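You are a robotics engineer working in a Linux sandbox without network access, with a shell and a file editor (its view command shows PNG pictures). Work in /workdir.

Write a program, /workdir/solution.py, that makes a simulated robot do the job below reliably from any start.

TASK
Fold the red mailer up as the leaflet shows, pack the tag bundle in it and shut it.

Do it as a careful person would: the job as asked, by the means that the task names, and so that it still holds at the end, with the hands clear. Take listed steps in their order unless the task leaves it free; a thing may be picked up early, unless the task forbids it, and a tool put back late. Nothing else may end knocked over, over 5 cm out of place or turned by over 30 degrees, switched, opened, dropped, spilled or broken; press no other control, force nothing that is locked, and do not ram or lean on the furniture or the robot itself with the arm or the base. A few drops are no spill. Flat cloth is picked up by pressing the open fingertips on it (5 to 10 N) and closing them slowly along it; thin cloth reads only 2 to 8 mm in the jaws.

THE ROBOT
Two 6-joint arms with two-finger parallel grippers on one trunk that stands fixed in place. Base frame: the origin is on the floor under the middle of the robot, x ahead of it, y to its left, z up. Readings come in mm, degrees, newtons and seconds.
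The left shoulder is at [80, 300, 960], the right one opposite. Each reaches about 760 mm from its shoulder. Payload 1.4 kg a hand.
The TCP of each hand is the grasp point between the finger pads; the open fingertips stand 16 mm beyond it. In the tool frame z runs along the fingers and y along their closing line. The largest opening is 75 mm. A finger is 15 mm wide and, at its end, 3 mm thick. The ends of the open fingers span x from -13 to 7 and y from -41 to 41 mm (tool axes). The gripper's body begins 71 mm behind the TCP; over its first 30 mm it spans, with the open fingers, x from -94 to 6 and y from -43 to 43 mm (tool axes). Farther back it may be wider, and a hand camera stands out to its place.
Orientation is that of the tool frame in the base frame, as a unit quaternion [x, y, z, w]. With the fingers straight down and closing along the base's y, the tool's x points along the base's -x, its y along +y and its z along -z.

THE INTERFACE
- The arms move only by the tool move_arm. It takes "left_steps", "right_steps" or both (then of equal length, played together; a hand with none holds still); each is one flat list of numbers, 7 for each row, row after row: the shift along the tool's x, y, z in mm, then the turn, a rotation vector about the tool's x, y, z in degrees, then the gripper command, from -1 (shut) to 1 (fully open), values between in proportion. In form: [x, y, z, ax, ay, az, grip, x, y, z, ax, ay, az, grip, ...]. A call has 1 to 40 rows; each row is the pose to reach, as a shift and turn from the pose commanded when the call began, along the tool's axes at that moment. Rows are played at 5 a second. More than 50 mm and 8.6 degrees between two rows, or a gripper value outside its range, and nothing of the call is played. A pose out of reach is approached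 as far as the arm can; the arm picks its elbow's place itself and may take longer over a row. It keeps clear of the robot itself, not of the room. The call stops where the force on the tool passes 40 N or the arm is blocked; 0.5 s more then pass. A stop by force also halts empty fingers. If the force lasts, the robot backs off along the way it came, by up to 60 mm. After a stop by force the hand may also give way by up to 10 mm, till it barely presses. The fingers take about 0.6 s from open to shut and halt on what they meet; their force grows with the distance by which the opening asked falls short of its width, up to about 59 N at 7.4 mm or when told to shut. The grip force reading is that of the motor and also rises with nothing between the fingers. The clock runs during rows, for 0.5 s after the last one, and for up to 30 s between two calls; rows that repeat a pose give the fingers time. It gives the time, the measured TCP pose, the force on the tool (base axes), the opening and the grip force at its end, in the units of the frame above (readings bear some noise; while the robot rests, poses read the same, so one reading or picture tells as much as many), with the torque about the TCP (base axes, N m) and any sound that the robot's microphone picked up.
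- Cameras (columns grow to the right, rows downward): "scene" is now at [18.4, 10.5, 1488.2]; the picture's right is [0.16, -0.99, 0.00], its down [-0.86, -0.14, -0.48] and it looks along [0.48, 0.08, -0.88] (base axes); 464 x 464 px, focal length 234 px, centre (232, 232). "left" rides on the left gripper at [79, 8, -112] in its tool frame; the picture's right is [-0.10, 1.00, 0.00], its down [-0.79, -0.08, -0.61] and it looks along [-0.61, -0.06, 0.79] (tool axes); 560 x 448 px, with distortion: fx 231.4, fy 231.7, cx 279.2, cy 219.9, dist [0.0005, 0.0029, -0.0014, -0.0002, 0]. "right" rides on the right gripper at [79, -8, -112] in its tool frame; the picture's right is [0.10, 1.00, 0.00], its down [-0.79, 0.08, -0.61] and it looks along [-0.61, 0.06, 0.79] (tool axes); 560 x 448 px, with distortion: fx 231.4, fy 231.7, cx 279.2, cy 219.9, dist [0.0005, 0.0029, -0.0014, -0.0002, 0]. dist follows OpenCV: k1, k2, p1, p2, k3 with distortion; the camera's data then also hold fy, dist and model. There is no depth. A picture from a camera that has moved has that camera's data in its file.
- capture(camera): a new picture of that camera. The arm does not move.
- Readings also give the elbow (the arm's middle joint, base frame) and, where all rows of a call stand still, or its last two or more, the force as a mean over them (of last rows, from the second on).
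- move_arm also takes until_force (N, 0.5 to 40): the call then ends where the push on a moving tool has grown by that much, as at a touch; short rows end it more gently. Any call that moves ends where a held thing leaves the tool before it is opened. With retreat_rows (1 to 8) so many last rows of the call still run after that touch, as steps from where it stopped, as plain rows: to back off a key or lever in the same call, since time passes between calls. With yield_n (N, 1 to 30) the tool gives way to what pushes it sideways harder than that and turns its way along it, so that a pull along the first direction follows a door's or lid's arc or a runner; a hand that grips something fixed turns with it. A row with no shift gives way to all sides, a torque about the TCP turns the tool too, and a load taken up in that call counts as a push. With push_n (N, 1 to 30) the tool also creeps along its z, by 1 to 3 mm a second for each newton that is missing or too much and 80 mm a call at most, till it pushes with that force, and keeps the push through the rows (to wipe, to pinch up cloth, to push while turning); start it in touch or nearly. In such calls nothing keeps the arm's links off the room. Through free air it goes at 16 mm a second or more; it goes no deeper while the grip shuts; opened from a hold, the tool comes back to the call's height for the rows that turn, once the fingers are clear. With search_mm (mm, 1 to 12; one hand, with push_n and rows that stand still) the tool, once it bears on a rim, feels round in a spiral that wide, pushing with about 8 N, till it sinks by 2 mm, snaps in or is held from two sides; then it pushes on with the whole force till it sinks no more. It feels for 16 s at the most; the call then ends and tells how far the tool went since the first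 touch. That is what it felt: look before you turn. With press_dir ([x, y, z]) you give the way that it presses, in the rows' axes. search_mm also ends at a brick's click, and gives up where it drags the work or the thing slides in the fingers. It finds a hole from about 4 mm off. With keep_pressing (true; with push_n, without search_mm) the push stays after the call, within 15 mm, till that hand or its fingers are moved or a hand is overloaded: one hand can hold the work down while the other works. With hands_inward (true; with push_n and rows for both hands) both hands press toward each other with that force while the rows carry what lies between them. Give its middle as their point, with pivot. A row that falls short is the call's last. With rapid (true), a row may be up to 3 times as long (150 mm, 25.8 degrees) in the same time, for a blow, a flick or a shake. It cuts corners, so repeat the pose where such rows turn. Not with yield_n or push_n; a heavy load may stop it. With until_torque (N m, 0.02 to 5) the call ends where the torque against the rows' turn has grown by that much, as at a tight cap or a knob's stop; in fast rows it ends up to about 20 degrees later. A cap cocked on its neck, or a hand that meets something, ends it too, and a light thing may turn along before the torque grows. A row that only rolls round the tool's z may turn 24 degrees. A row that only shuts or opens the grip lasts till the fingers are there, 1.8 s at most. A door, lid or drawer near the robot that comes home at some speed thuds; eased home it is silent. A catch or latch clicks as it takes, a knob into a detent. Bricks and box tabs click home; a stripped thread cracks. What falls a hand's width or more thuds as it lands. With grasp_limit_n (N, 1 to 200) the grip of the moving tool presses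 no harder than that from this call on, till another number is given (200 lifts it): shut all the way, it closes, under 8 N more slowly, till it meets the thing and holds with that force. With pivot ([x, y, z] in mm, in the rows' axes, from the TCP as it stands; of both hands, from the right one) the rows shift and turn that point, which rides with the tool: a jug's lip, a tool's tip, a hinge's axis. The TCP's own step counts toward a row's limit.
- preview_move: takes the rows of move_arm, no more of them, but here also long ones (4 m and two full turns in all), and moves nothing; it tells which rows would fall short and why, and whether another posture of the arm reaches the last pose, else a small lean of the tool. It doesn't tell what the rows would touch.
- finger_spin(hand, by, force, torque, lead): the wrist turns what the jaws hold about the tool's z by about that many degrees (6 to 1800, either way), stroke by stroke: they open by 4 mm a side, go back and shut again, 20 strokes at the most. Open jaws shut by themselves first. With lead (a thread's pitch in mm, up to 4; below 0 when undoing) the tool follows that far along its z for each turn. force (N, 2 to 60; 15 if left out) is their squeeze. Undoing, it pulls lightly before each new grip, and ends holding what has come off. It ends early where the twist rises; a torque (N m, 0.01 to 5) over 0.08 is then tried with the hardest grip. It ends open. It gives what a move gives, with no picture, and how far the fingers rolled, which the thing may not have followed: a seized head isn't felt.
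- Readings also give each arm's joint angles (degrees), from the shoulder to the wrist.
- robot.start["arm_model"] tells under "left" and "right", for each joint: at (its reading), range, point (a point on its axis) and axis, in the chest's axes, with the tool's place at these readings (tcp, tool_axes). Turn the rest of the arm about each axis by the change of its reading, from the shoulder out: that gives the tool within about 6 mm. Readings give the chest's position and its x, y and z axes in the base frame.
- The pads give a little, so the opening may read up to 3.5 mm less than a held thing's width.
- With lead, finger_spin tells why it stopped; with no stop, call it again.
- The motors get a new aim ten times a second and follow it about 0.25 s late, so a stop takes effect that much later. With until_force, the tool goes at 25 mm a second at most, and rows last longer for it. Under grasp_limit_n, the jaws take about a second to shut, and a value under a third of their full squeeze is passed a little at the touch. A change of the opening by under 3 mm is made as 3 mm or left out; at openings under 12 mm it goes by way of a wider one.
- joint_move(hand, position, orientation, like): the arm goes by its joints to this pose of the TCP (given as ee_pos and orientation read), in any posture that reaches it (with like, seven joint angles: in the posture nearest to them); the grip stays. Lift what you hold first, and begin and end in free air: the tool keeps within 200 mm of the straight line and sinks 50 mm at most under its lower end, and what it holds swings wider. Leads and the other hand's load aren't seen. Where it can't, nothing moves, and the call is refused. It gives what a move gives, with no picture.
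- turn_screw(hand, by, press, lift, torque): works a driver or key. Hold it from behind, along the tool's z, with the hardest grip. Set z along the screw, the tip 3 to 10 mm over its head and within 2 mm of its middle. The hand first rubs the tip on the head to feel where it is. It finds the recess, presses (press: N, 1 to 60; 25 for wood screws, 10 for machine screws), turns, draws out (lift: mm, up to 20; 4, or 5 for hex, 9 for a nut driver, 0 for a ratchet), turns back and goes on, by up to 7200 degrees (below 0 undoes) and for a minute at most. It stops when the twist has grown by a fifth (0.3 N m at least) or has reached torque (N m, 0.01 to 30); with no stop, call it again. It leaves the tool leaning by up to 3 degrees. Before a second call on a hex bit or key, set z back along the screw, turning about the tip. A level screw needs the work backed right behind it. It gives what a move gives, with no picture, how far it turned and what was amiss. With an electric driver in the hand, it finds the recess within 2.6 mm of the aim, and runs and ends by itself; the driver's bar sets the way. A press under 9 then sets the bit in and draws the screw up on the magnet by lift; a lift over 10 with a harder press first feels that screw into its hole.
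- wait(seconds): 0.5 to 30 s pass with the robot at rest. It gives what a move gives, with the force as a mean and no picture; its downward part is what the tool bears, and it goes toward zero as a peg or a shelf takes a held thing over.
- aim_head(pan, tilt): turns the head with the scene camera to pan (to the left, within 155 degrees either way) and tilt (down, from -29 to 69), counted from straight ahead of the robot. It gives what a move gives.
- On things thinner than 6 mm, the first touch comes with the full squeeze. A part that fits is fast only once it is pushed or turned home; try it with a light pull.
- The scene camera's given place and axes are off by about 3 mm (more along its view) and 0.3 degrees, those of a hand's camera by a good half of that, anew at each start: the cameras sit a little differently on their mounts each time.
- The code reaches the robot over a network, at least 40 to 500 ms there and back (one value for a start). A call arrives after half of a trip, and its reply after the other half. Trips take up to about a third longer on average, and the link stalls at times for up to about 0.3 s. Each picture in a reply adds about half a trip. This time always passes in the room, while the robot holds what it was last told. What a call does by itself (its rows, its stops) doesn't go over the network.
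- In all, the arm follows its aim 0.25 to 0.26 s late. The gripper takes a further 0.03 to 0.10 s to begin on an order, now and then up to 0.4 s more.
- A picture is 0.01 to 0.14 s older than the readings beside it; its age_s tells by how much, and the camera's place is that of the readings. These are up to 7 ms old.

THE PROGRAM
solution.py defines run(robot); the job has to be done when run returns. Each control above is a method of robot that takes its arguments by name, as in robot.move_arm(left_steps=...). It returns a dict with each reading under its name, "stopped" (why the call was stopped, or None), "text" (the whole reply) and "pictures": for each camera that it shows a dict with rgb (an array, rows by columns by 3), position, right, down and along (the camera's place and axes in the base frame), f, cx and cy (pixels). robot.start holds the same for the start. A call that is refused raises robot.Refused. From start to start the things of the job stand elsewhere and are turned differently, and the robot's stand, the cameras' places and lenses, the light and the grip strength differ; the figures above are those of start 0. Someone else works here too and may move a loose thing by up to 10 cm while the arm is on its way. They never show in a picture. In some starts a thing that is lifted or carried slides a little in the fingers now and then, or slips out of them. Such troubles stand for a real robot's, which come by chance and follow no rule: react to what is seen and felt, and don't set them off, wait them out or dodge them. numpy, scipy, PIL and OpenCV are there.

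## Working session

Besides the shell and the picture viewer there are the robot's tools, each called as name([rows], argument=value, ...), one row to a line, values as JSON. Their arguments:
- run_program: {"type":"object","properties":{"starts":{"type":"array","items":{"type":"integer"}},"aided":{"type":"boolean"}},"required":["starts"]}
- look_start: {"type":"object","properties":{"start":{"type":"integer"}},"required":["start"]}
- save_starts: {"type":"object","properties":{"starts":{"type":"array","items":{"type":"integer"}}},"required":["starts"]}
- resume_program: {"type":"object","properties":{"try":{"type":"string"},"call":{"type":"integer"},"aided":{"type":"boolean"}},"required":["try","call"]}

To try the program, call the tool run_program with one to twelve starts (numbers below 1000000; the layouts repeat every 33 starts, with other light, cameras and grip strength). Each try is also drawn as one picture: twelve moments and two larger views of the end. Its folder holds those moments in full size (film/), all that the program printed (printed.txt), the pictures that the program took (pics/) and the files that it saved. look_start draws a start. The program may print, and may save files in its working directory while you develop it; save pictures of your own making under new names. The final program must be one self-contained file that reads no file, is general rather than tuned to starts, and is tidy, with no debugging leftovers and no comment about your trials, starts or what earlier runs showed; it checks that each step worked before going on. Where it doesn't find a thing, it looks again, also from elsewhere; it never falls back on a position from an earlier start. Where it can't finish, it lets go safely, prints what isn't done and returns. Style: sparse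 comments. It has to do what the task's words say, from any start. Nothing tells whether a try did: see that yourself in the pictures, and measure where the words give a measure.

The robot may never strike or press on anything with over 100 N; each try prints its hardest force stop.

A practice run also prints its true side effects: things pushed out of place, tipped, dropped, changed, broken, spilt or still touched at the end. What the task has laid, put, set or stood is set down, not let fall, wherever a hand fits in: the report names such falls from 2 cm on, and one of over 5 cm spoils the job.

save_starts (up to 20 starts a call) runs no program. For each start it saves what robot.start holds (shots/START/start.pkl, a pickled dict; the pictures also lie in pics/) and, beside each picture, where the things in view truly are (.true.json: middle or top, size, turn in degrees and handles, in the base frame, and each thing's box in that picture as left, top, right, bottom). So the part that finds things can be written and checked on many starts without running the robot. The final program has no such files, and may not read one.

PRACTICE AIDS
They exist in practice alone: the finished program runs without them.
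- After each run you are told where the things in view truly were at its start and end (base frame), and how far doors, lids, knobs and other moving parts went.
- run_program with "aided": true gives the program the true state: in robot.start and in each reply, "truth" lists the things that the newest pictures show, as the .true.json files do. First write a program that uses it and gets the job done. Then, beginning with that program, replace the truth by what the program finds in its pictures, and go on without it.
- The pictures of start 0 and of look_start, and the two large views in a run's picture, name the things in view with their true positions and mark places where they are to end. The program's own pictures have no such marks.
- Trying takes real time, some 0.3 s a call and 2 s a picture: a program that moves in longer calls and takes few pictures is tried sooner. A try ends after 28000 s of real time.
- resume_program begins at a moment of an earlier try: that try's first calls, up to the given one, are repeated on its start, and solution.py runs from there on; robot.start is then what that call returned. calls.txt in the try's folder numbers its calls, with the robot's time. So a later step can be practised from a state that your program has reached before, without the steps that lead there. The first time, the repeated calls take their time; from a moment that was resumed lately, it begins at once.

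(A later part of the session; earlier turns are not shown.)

View /workdir/runs/115_start30/film.png

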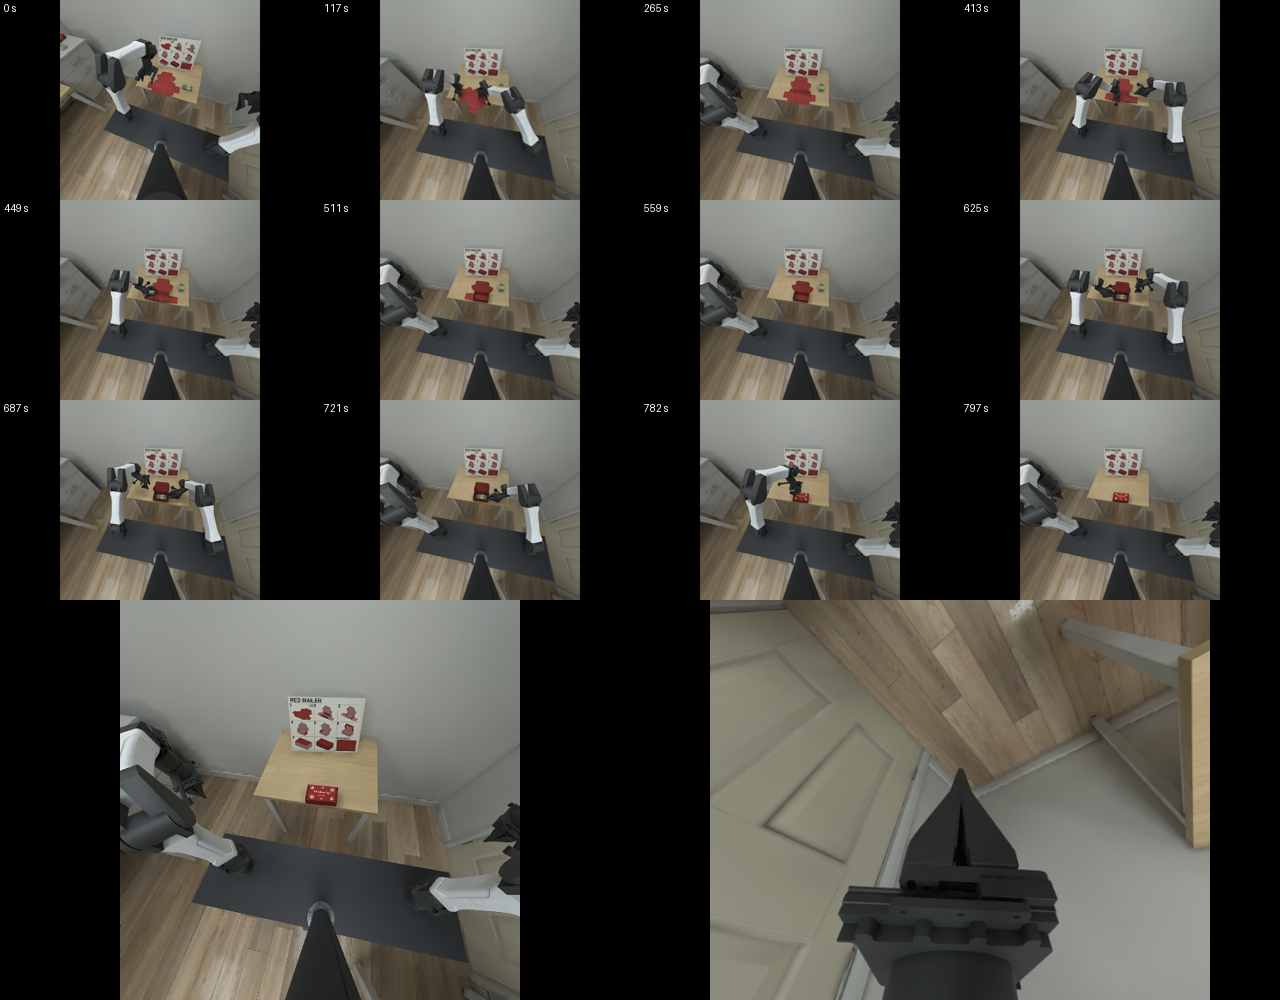

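```bash
cd /workdir; head -16 runs/115_start6/out.txt | cut -c1-170; ls runs/115_start6/pics | grep png | head -22 | tr '\n' ' '; cat dev/c_view.py
```

```text
== 0 finding the things call 0 t=0 cpu=0
 3 stock [509.8 276.1  48.9] [-3.2  7.4  0.3] table 266 -160 514 [660. -78.]
   3 bundle [510.   6. -33.] 0.65 [ 0.2 -1.4 -0.3] ([513.0, 0.0, 751.0], 0)
 4 calibrate s [510. 276.  49.] e[-0.1 -0.3  0. ] 0.98/313 
   sights  l0.99/188/24 l0.98/256/9 l0.98/240/15 r0.99/222/5 r0.99/192/13 r0.97/218/9 s0.97/312/5 cost 17.3 n 82 shift [ 0.5 -4.9 -0.4]
 20 stock [510.2 270.9  48.6] [-2.8  2.2 -0. ] table 266 -164 508 [658. -84.]
   20 bundle [509.   2. -33.] 0.65 [-1.2 -0.2  0. ] ([513.0, 0.0, 751.0], 0)
   22 bundle [497.   10.  148.5] 0.79 [ -13.2    7.8 -178.5] ([513.0, 0.0, 751.0], 0)
   24 bundle [513.   0. -33.] 0.79 [ 2.8 -2.2  0. ] ([513.0, 0.0, 751.0], 0)
   26 bundle [496.   12.  148.5] 0.79 [ -14.2    9.8 -178.5] ([513.0, 0.0, 751.0], 0)
   28 bundle [513.   1. -33.] 0.79 [ 2.8 -1.2  0. ] ([513.0, 0.0, 751.0], 0)
Trouble: the tag bundle doesn't lie still
    28 carry_bundle:1297 < <genexpr>:1230 < clear_bundle:1230 < prepare:1971 < attempt:2018 [  8.9 408.5 241.2 288.2 192.2 217.8  66.2  34.8 145.1]
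 33 stock [511.  271.7  48.7] [-2.   2.9  0.1] table 266 -164 508 [660. -84.]
   33 bundle [509.   2. -33.] 0.65 [-2.  -0.9 -0.1] ([513.0, 0.0, 751.0], 0)
 34 calibrate s [511. 271.  49.] e[-0.3 -0.3 -0. ] 0.97/312 
000_left.png 000_right.png 000_scene.png 003_scene.png 004_scene.png 007_left.png 009_left.png 012_left.png 016_right.png 019_right.png 021_right.png 024_scene.png 025_scene.png 028_right.png 030_right.png 032_right.png 035_right.png 041_scene.png 042_scene.png 045_left.png 048_left.png 050_left.png 

# ---------------------------------------------------------------- pictures

class View:
    """A picture with the place of its camera."""

    def __init__(self, picture):
        self.rgb = picture['rgb'].astype(np.float32)
        u, _, vt = np.linalg.svd(np.column_stack([picture[k] for k in ('right', 'down', 'along')]))
        self.position, self.axes = np.array(picture['position'], float), u @ vt
        self.focal = vec(picture['f'], picture.get('fy', picture['f']))
        self.centre = vec(picture['cx'], picture['cy'])
        self.dist = picture.get('dist', np.zeros(5))
        self.smooth = cv2.GaussianBlur(self.rgb, (0, 0), 0.5)
        self.red = reddish(self.smooth)
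        self.hidden = np.zeros(self.red.shape, np.uint8)
        self.doubt = 1.0, 0.15  # of its place, in mm and degrees

    def nudged(self, by):
        view = copy.copy(self)
        view.position, view.axes = self.position + by[:3], spin(by[3:6]) @ self.axes
        return view

    def project(self, points):
        c = (points - self.position) @ self.axes
        z = np.where(c[..., 2] > 15, c[..., 2], np.nan)
        x, y = c[..., 0] / z, c[..., 1] / z
        k1, k2, p1, p2, k3 = self.dist
        r2 = np.minimum(x * x + y * y, 4)
        k = 1 + r2 * (k1 + r2 * (k2 + r2 * k3))
        xy = np.stack([x * k + 2 * p1 * x * y + p2 * (r2 + 2 * x * x), y * k + p1 * (r2 + 2 * y * y) + 2 * p2 * x * y], -1)
        return xy * self.focal + self.centre

    def shows(self, px, margin=4):
        h, w = self.red.shape
        px = np.nan_to_num(px)
        inside = (px[..., 0] > margin) & (px[..., 0] < w - margin) & (px[..., 1] > margin) & (px[..., 1] < h - margin)
        return inside & (self.hidden[px[..., 1].clip(0, h - 1).astype(int), px[..., 0].clip(0, w - 1).astype(int)] == 0)

    def paint(self, pieces):
        """The pixels that convex pieces cover, each given by points."""
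        mask = np.zeros(self.red.shape, np.uint8)
        for px in map(self.project, pieces):
            px = px[np.isfinite(px[:, 0])]
            if len(px) > 2:
                cv2.fillConvexPoly(mask, cv2.convexHull(np.round(px * 8).astype(np.int32)), 1, shift=3)
        return mask

    def from_above(self, image, xs, ys, z=TABLE):
        """An image laid out on a level plane: rows along x, columns along y."""
        x, y = np.meshgrid(xs, ys, indexing='ij')
        px = np.nan_to_num(self.project(np.stack([x, y, np.full(x.shape, z)], -1)), nan=-9).astype(np.float32)
        return cv2.remap(image.astype(np.float32), px[..., 0], px[..., 1], cv2.INTER_LINEAR)

    def votes(self, mask):
        return (2.0 * mask - 1) * (self.hidden == 0)


def reddish(rgb):
    return (rgb[..., 0] > 1.8 * rgb[..., 1] + 4) & (rgb[..., 2] > 0.6 * rgb[..., 1] - 6)


def flat_labels():
    """Which panel each spot of the flat blank belongs to, four spots a millimetre."""
    labels = np.full((1920, 1920), 255, np.uint8)
    for k, outline in enumerate(OUTLINES.values()):
        cv2.fillPoly(labels, [np.round((outline[:, 1::-1] + 240) * 4).astype(np.int32)], k)
    return labels


def edge_points(step=3.5):
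    """Points along each panel's outline: panel, point, outward normal."""
    rows = []
    for k, outline in enumerate(OUTLINES.values()):
        for a, b in zip(outline, np.roll(outline, -1, axis=0)):
            count = int(np.linalg.norm(b - a) / step)
            rows += [[k, *a + (b - a) * (i + 0.5) / count, *unit(cross(b - a, UP))] for i in range(count)]
    rows = np.array([row for row in rows if abs(row[1]) < END - 1 or abs(row[2]) > 12])
    return rows[:, 0].astype(int), rows[:, 1:4], rows[:, 4:]


def carries(crease, name):
    return name is not None and (name == crease or carries(crease, PANELS[name][0]))


LABELS = flat_labels()
EDGE_PANEL, EDGE_POINT, EDGE_NORMAL = edge_points()
CARRIES = np.array([[carries(crease, name) for crease in CREASES] for name in PANELS])


def covered(mailer, eye, points):
    """Whether the rays from an eye through the points meet card."""
    met = np.zeros(len(points), bool)
    for k, name in enumerate(PANELS):
        start = mailer.local(eye, name)
        ray = mailer.local(points, name) - start
        far = (CARD / 2 - start[2]) / np.where(ray[:, 2] == 0, 1e-9, ray[:, 2])
        spot = np.round((start[:2] + far[:, None] * ray[:, :2] + 240) * 4).clip(0, 1919).astype(int)
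        met |= (far > 0) & (LABELS[spot[:, 0], spot[:, 1]] == k)
    return met


def outline(view, mailer):
    """The mailer's outline as a camera would see it: panels, points, pixels and outward directions in the picture."""
    R, t = (np.array(x)[EDGE_PANEL] for x in zip(*map(mailer.pose, PANELS)))
    P, N, Z = np.einsum('nij,nj->ni', R, EDGE_POINT) + t, np.einsum('nij,nj->ni', R, EDGE_NORMAL), R[:, :, 2]
    along, ray = np.cross(Z, N), P - view.position
    out = np.cross(along, ray)
    out *= (np.sign((out * N).sum(1)) / np.linalg.norm(out, axis=1))[:, None]
    pixel = np.linalg.norm(ray, axis=1, keepdims=True) / view.focal[0]
    free = ~covered(mailer, view.position, P + 0.6 * out) & ~covered(mailer, view.position, P + 3 * pixel * out)
    P = P + out * CARD / 2 * np.abs((Z * out).sum(1, keepdims=True))
    px = view.project(P)
    n = (view.project(P + along) - px)[:, ::-1] * (1, -1)
    n *= (np.sign((n * (view.project(P + out) - px)).sum(1)) / np.linalg.norm(n, axis=1))[:, None]
    ok = free & np.isfinite(n[:, 0]) & view.shows(px - 3 * n) & view.shows(px + 3 * n)
    return EDGE_PANEL[ok], P[ok], px[ok], n[ok]


def edge_offsets(view, px, n, reach):
    """How far out from each pixel the nearest border of the red lies; NaN where there is none."""
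    line = (px[:, None] + np.arange(-reach - 4, reach + 4.1, 0.5)[:, None] * n[:, None]).astype(np.float32)
    rgb = cv2.remap(view.smooth, line[..., 0], line[..., 1], cv2.INTER_LINEAR)
    red, green = reddish(rgb), rgb[..., 1]
    step = green[:, 4:] - green[:, :-4]
    a, b, c = step[:, 5:-7], step[:, 6:-6], step[:, 7:-5]
    found = (b >= a) & (b > c) & (b > 9) & (red[:, :-16] | red[:, 4:-12]) & ~red[:, 16:] & view.shows(line[:, 12:-4])
    found &= b > 0.6 * maximum_filter1d(step, 13, axis=1)[:, 6:-6]
    offsets = np.arange(-reach, reach + 0.1, 0.5) + 0.25 * (a - c) / np.minimum(a - 2 * b + c, -1e-3)
    offsets = np.where(found, offsets, np.nan)
    return offsets[np.arange(len(px)), np.nan_to_num(np.abs(offsets), nan=999).argmin(1)]


def slopes(view, mailer, panel, P, n):
    """How outline pixels move with the mailer's place and creases, and with the camera's place and the red's spread."""
    g = np.column_stack([((view.project(P + 0.1 * e) - view.project(P)) * n).sum(1) * 10 for e in np.eye(3)])

    def turning(axis, at):
        return np.radians((g * np.cross(axis, P - at)).sum(1))
    creases = [turning(mailer.way(*axis, 0, parent), mailer.at(*at, CARD / 2, parent)) for parent, at, axis, _ in map(PANELS.get, CREASES)]
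    return (np.column_stack([g[:, :2], turning(UP, mailer.origin), np.array(creases).T * CARRIES[panel]]),
            np.column_stack([-g, *[-turning(e, view.position) for e in np.eye(3)], np.ones(len(P))]))


class Fit:
    """The mailer and the cameras, moved from a guess till the outlines match the pictures."""

    def __init__(self, views, guess, doubt, reaches=(24, 24, 16, 16, 10, 6, 4, 3, 2)):
        size = len(doubt)
        prior = np.diag(1 / np.concatenate([doubt] + [[*np.repeat(view.doubt, 3), 0.3] for view in views]) ** 2)
        x, self.guess, self.mailer, self.views = np.zeros(len(prior)), guess, guess, list(views)
        for reach in reaches:
            H, pull, misses = prior.copy(), -prior @ x, []
            for k, view in enumerate(self.views):
                panel, P, px, n = outline(view, self.mailer)
                if len(P) < 3:
                    continue
                span = max(min(reach, int(reach * 1.6 * view.focal[0] / np.linalg.norm(P.mean(0) - view.position))), 2)
                miss = edge_offsets(view, px, n, span) - x[size + 7 * k + 6]
                ok = np.isfinite(miss)
                J = np.zeros((ok.sum(), len(x)))
                J[:, :size], J[:, size + 7 * k:size + 7 * k + 7] = slopes(view, self.mailer, panel[ok], P[ok], n[ok])
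                scale = max(span / 4, 0.6)
                weight = 1 / (scale ** 2 + miss[ok] ** 2)
                H += J.T * weight @ J
                pull += J.T * weight @ miss[ok]
                misses += list(miss)
            x += np.linalg.solve(H, pull)
            self.mailer = Mailer(guess.place + x[:3], {name: guess.angles[name] + d for name, d in zip(CREASES, x[3:size])})
            self.views = [view.nudged(x[size + 7 * k:]) for k, view in enumerate(views)]
        self.spread = np.linalg.inv(H)
        self.matched = int((np.abs(misses) < 1.2).sum())
        self.share = self.matched / max(len(misses), 1)

    def merit(self):
        """The red area that the fitted mailer explains, less the other area that it claims, weighted by the outline's match."""
        pieces = [card_points(self.mailer, only=[name]) for name in PANELS]
        return (1 + self.share) * sum((view.paint(pieces) * view.votes(view.red)).sum() * np.sum((self.mailer.origin - view.position) ** 2)
                                      / view.focal.prod() for view in self.views)


def doubts(place=(8, 8, 5), loose=()):
    return np.r_[place, [15 if name in loose else 2 if loose else 0.1 for name in CREASES]]


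def best_match(image, stamp, turns):
    """Row, column and turn at which a stamp covers most of an image's votes, with that sum."""
    best = -np.inf, None
    for turn in turns:
        score = cv2.filter2D(image, -1, stamp(turn), borderType=cv2.BORDER_CONSTANT)
        best = max(best, (score.max(), (*np.unravel_index(score.argmax(), score.shape), turn)), key=lambda x: x[0])
    return best


def stamp_of(pieces, step, radius, rim=0):
    size = int(radius / step)
    stamp = np.zeros((2 * size + 1, 2 * size + 1), np.uint8)
    for piece in pieces:
        cv2.fillConvexPoly(stamp, cv2.convexHull(np.round((piece[:, 1::-1] / step + size) * 8).astype(np.int32)), 1, shift=3)
    around = cv2.dilate(stamp, np.ones((3, 3), np.uint8), iterations=int(rim / step)) - stamp
    return stamp.astype(np.float32) - around


def search_mailer(view, mailer, step=4):
    """The place anywhere on the table that suits a mailer, folded as this one, best."""
    xs, ys = np.arange(0, 1000, step), np.arange(-550, 750, step)

    def stamp(turn):
        turned = Mailer((*mailer.place[:2], turn), mailer.angles)
        rays = [turned.corners(name) - view.position for name in PANELS]
        return stamp_of([view.position + ray * (TABLE - view.position[2]) / ray[:, 2:] - turned.origin for ray in rays], step, 300)
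    i, j, turn = best_match(view.from_above(view.votes(view.red), xs, ys), stamp, range(-180, 180, 5))[1]
    return Mailer((xs[i], ys[j], turn), mailer.angles)


GREEN_PATCHES = [np.array([(a, b, 0) for a, b in corners], float) for corners in (
    ((8, -27), (39, -27), (52, -14), (52, 14), (39, 27), (8, 27)), ((-52, -27), (-27, -27), (-27, 27), (-52, 27)))]


def search_bundle(view, near=None, least=0.5):
    """The bundle by the two green patches on its top, anywhere or near a place; None if it doesn't show."""
    r, g, b = np.moveaxis(view.smooth, -1, 0)
    green = np.clip((g / (r + 2) - 0.94) * 6, 0, 1) * np.clip((g / (b + 2) - 1.03) * 10, 0, 1) * (view.hidden == 0)
    xs, ys = np.arange(150, 1000, 3), np.arange(-550, 650, 3)
    if near is not None:
        xs, ys = near[0] + np.arange(-190, 190, 3), near[1] + np.arange(-190, 190, 3)
    turns = range(-180, 180, 6)
    for step in (3, 1):
        top = view.from_above(green, xs, ys, TABLE + Bundle.SIZE[2])
        size = 2 * int(7 / step) + 1
        top = cv2.morphologyEx(top, cv2.MORPH_CLOSE, cv2.getStructuringElement(cv2.MORPH_ELLIPSE, (size, size)))
        score, (i, j, turn) = best_match(top, lambda t: stamp_of([p @ spin([0, 0, t]).T for p in GREEN_PATCHES], step, 72, 9), turns)
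        place = xs[i], ys[j], turn
        xs, ys = place[0] + np.arange(-90, 90), place[1] + np.arange(-90, 90)
        turns = [turn + flip + d for flip in (0, 180) for d in np.arange(-9, 10, 1.5)]
    return Bundle(place, score / 3600) if score > 3600 * least else None


def search_table(view, on):
    """The table's edges and the front right corner of the leaflet; on is a spot on the table."""
    xs, ys = np.arange(120, 1000, 2), np.arange(-600, 900, 2)
    r, g, b, red, hidden = (view.from_above(x, xs, ys) for x in (*np.moveaxis(view.smooth, -1, 0), view.red, view.hidden))
    known = cv2.erode(((red + hidden < 0.1) & (r > 0)).astype(np.uint8), np.ones((5, 5), np.uint8)) > 0
    light, tint = np.log(r + g + 10), (r - b) / (r + 5)
    near = np.outer(np.abs(xs - on[0] - 50) < 110, np.abs(ys - on[1]) < 220) & known
    light, tint = light - np.median(light[near]), tint - np.median(tint[near])
    wood = np.clip(1.5 - np.abs(light) / 0.16 - np.abs(tint) / 0.08, -1, 1) * known

    def ends(votes, middle):
        total = np.cumsum(votes)
        return total[:middle].argmin(), middle + total[middle:].argmax()
    right, left = ends(wood[np.abs(xs - on[0] - 40) < 80].sum(0), np.searchsorted(ys, on[1]))
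    front = ends(wood[:, right:left].sum(1), np.searchsorted(xs, on[0]))[0]
    steps = (np.clip(np.roll(light, -2, 0) - np.roll(light, 2, 0), -0.3, 0.3) * known)[:, right:left].sum(1)
    front += steps[max(front - 6, 0):front + 7].argmax() - min(front, 6)
    pale = ((tint < -0.15) & (light > -0.45) & known).astype(np.uint8)
    pale[:front + 125] = pale[front + 265:] = pale[:, :right + 8] = pale[:, left - 8:] = 0
    count, labels, stats, _ = cv2.connectedComponentsWithStats(cv2.dilate(pale, np.ones((5, 5), np.uint8)))
    i, j = np.nonzero(pale * np.isin(labels, 1 + np.flatnonzero(stats[1:, cv2.CC_STAT_AREA] > 1200)))
    leaflet = vec(xs[i.min()], ys[j.min()]) if len(i) else vec(xs[front] + 360, ys[right])
    return Table(xs[front], ys[right], ys[left], leaflet)
```

```bash
cd /workdir; ls; wc -l dev/*.py lib.py solution.py; cat mk.sh
```

```text
__pycache__
dev
dry.sh
l
lib.py
mk.sh
o
pics
runs
sheet.py
shots
solution.py
start0
tab.py
v
   128 dev/a_kin.py
   134 dev/b_model.py
   262 dev/c_view.py
   160 dev/d_arm.py
   110 dev/dbg.py
    69 dev/dry.py
    73 dev/e_room.py
    17 dev/edges.py
   119 dev/f_hands.py
    24 dev/fitb.py
    30 dev/fitc.py
   180 dev/g_eyes.py
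   305 dev/h_move.py
   597 dev/k_job.py
    11 dev/layouts.py
    89 dev/m_run.py
     3 dev/mom.py
    60 dev/mosaic.py
    11 dev/off.py
    28 dev/ops.py
    16 dev/ortho.py
     2 dev/sub.py
    14 dev/t_flat.py
    15 dev/vis0.py
     1 dev/x1.py
    16 dev/x2.py
     4 dev/x3.py
     8 dev/z1.py
    10 dev/zc.py
    17 dev/zeval.py
    23 dev/zq.py
    13 dev/zraw.py
    21 dev/zsee.py
     8 dev/zst.py
    11 dev/ztab.py
  2047 lib.py
  2158 solution.py
  6794 total
#!/bin/bash
# mk.sh X.py [state.pk]
cd /workdir; cat dev/[a-m]_*.py > lib.py; cat lib.py dev/dbg.py > solution.py
if [ -n "$2" ]; then echo "STATE='$(base64 -w0 $2)'" >> solution.py; fi
cat "$1" >> solution.py; python3 -m py_compile solution.py
```

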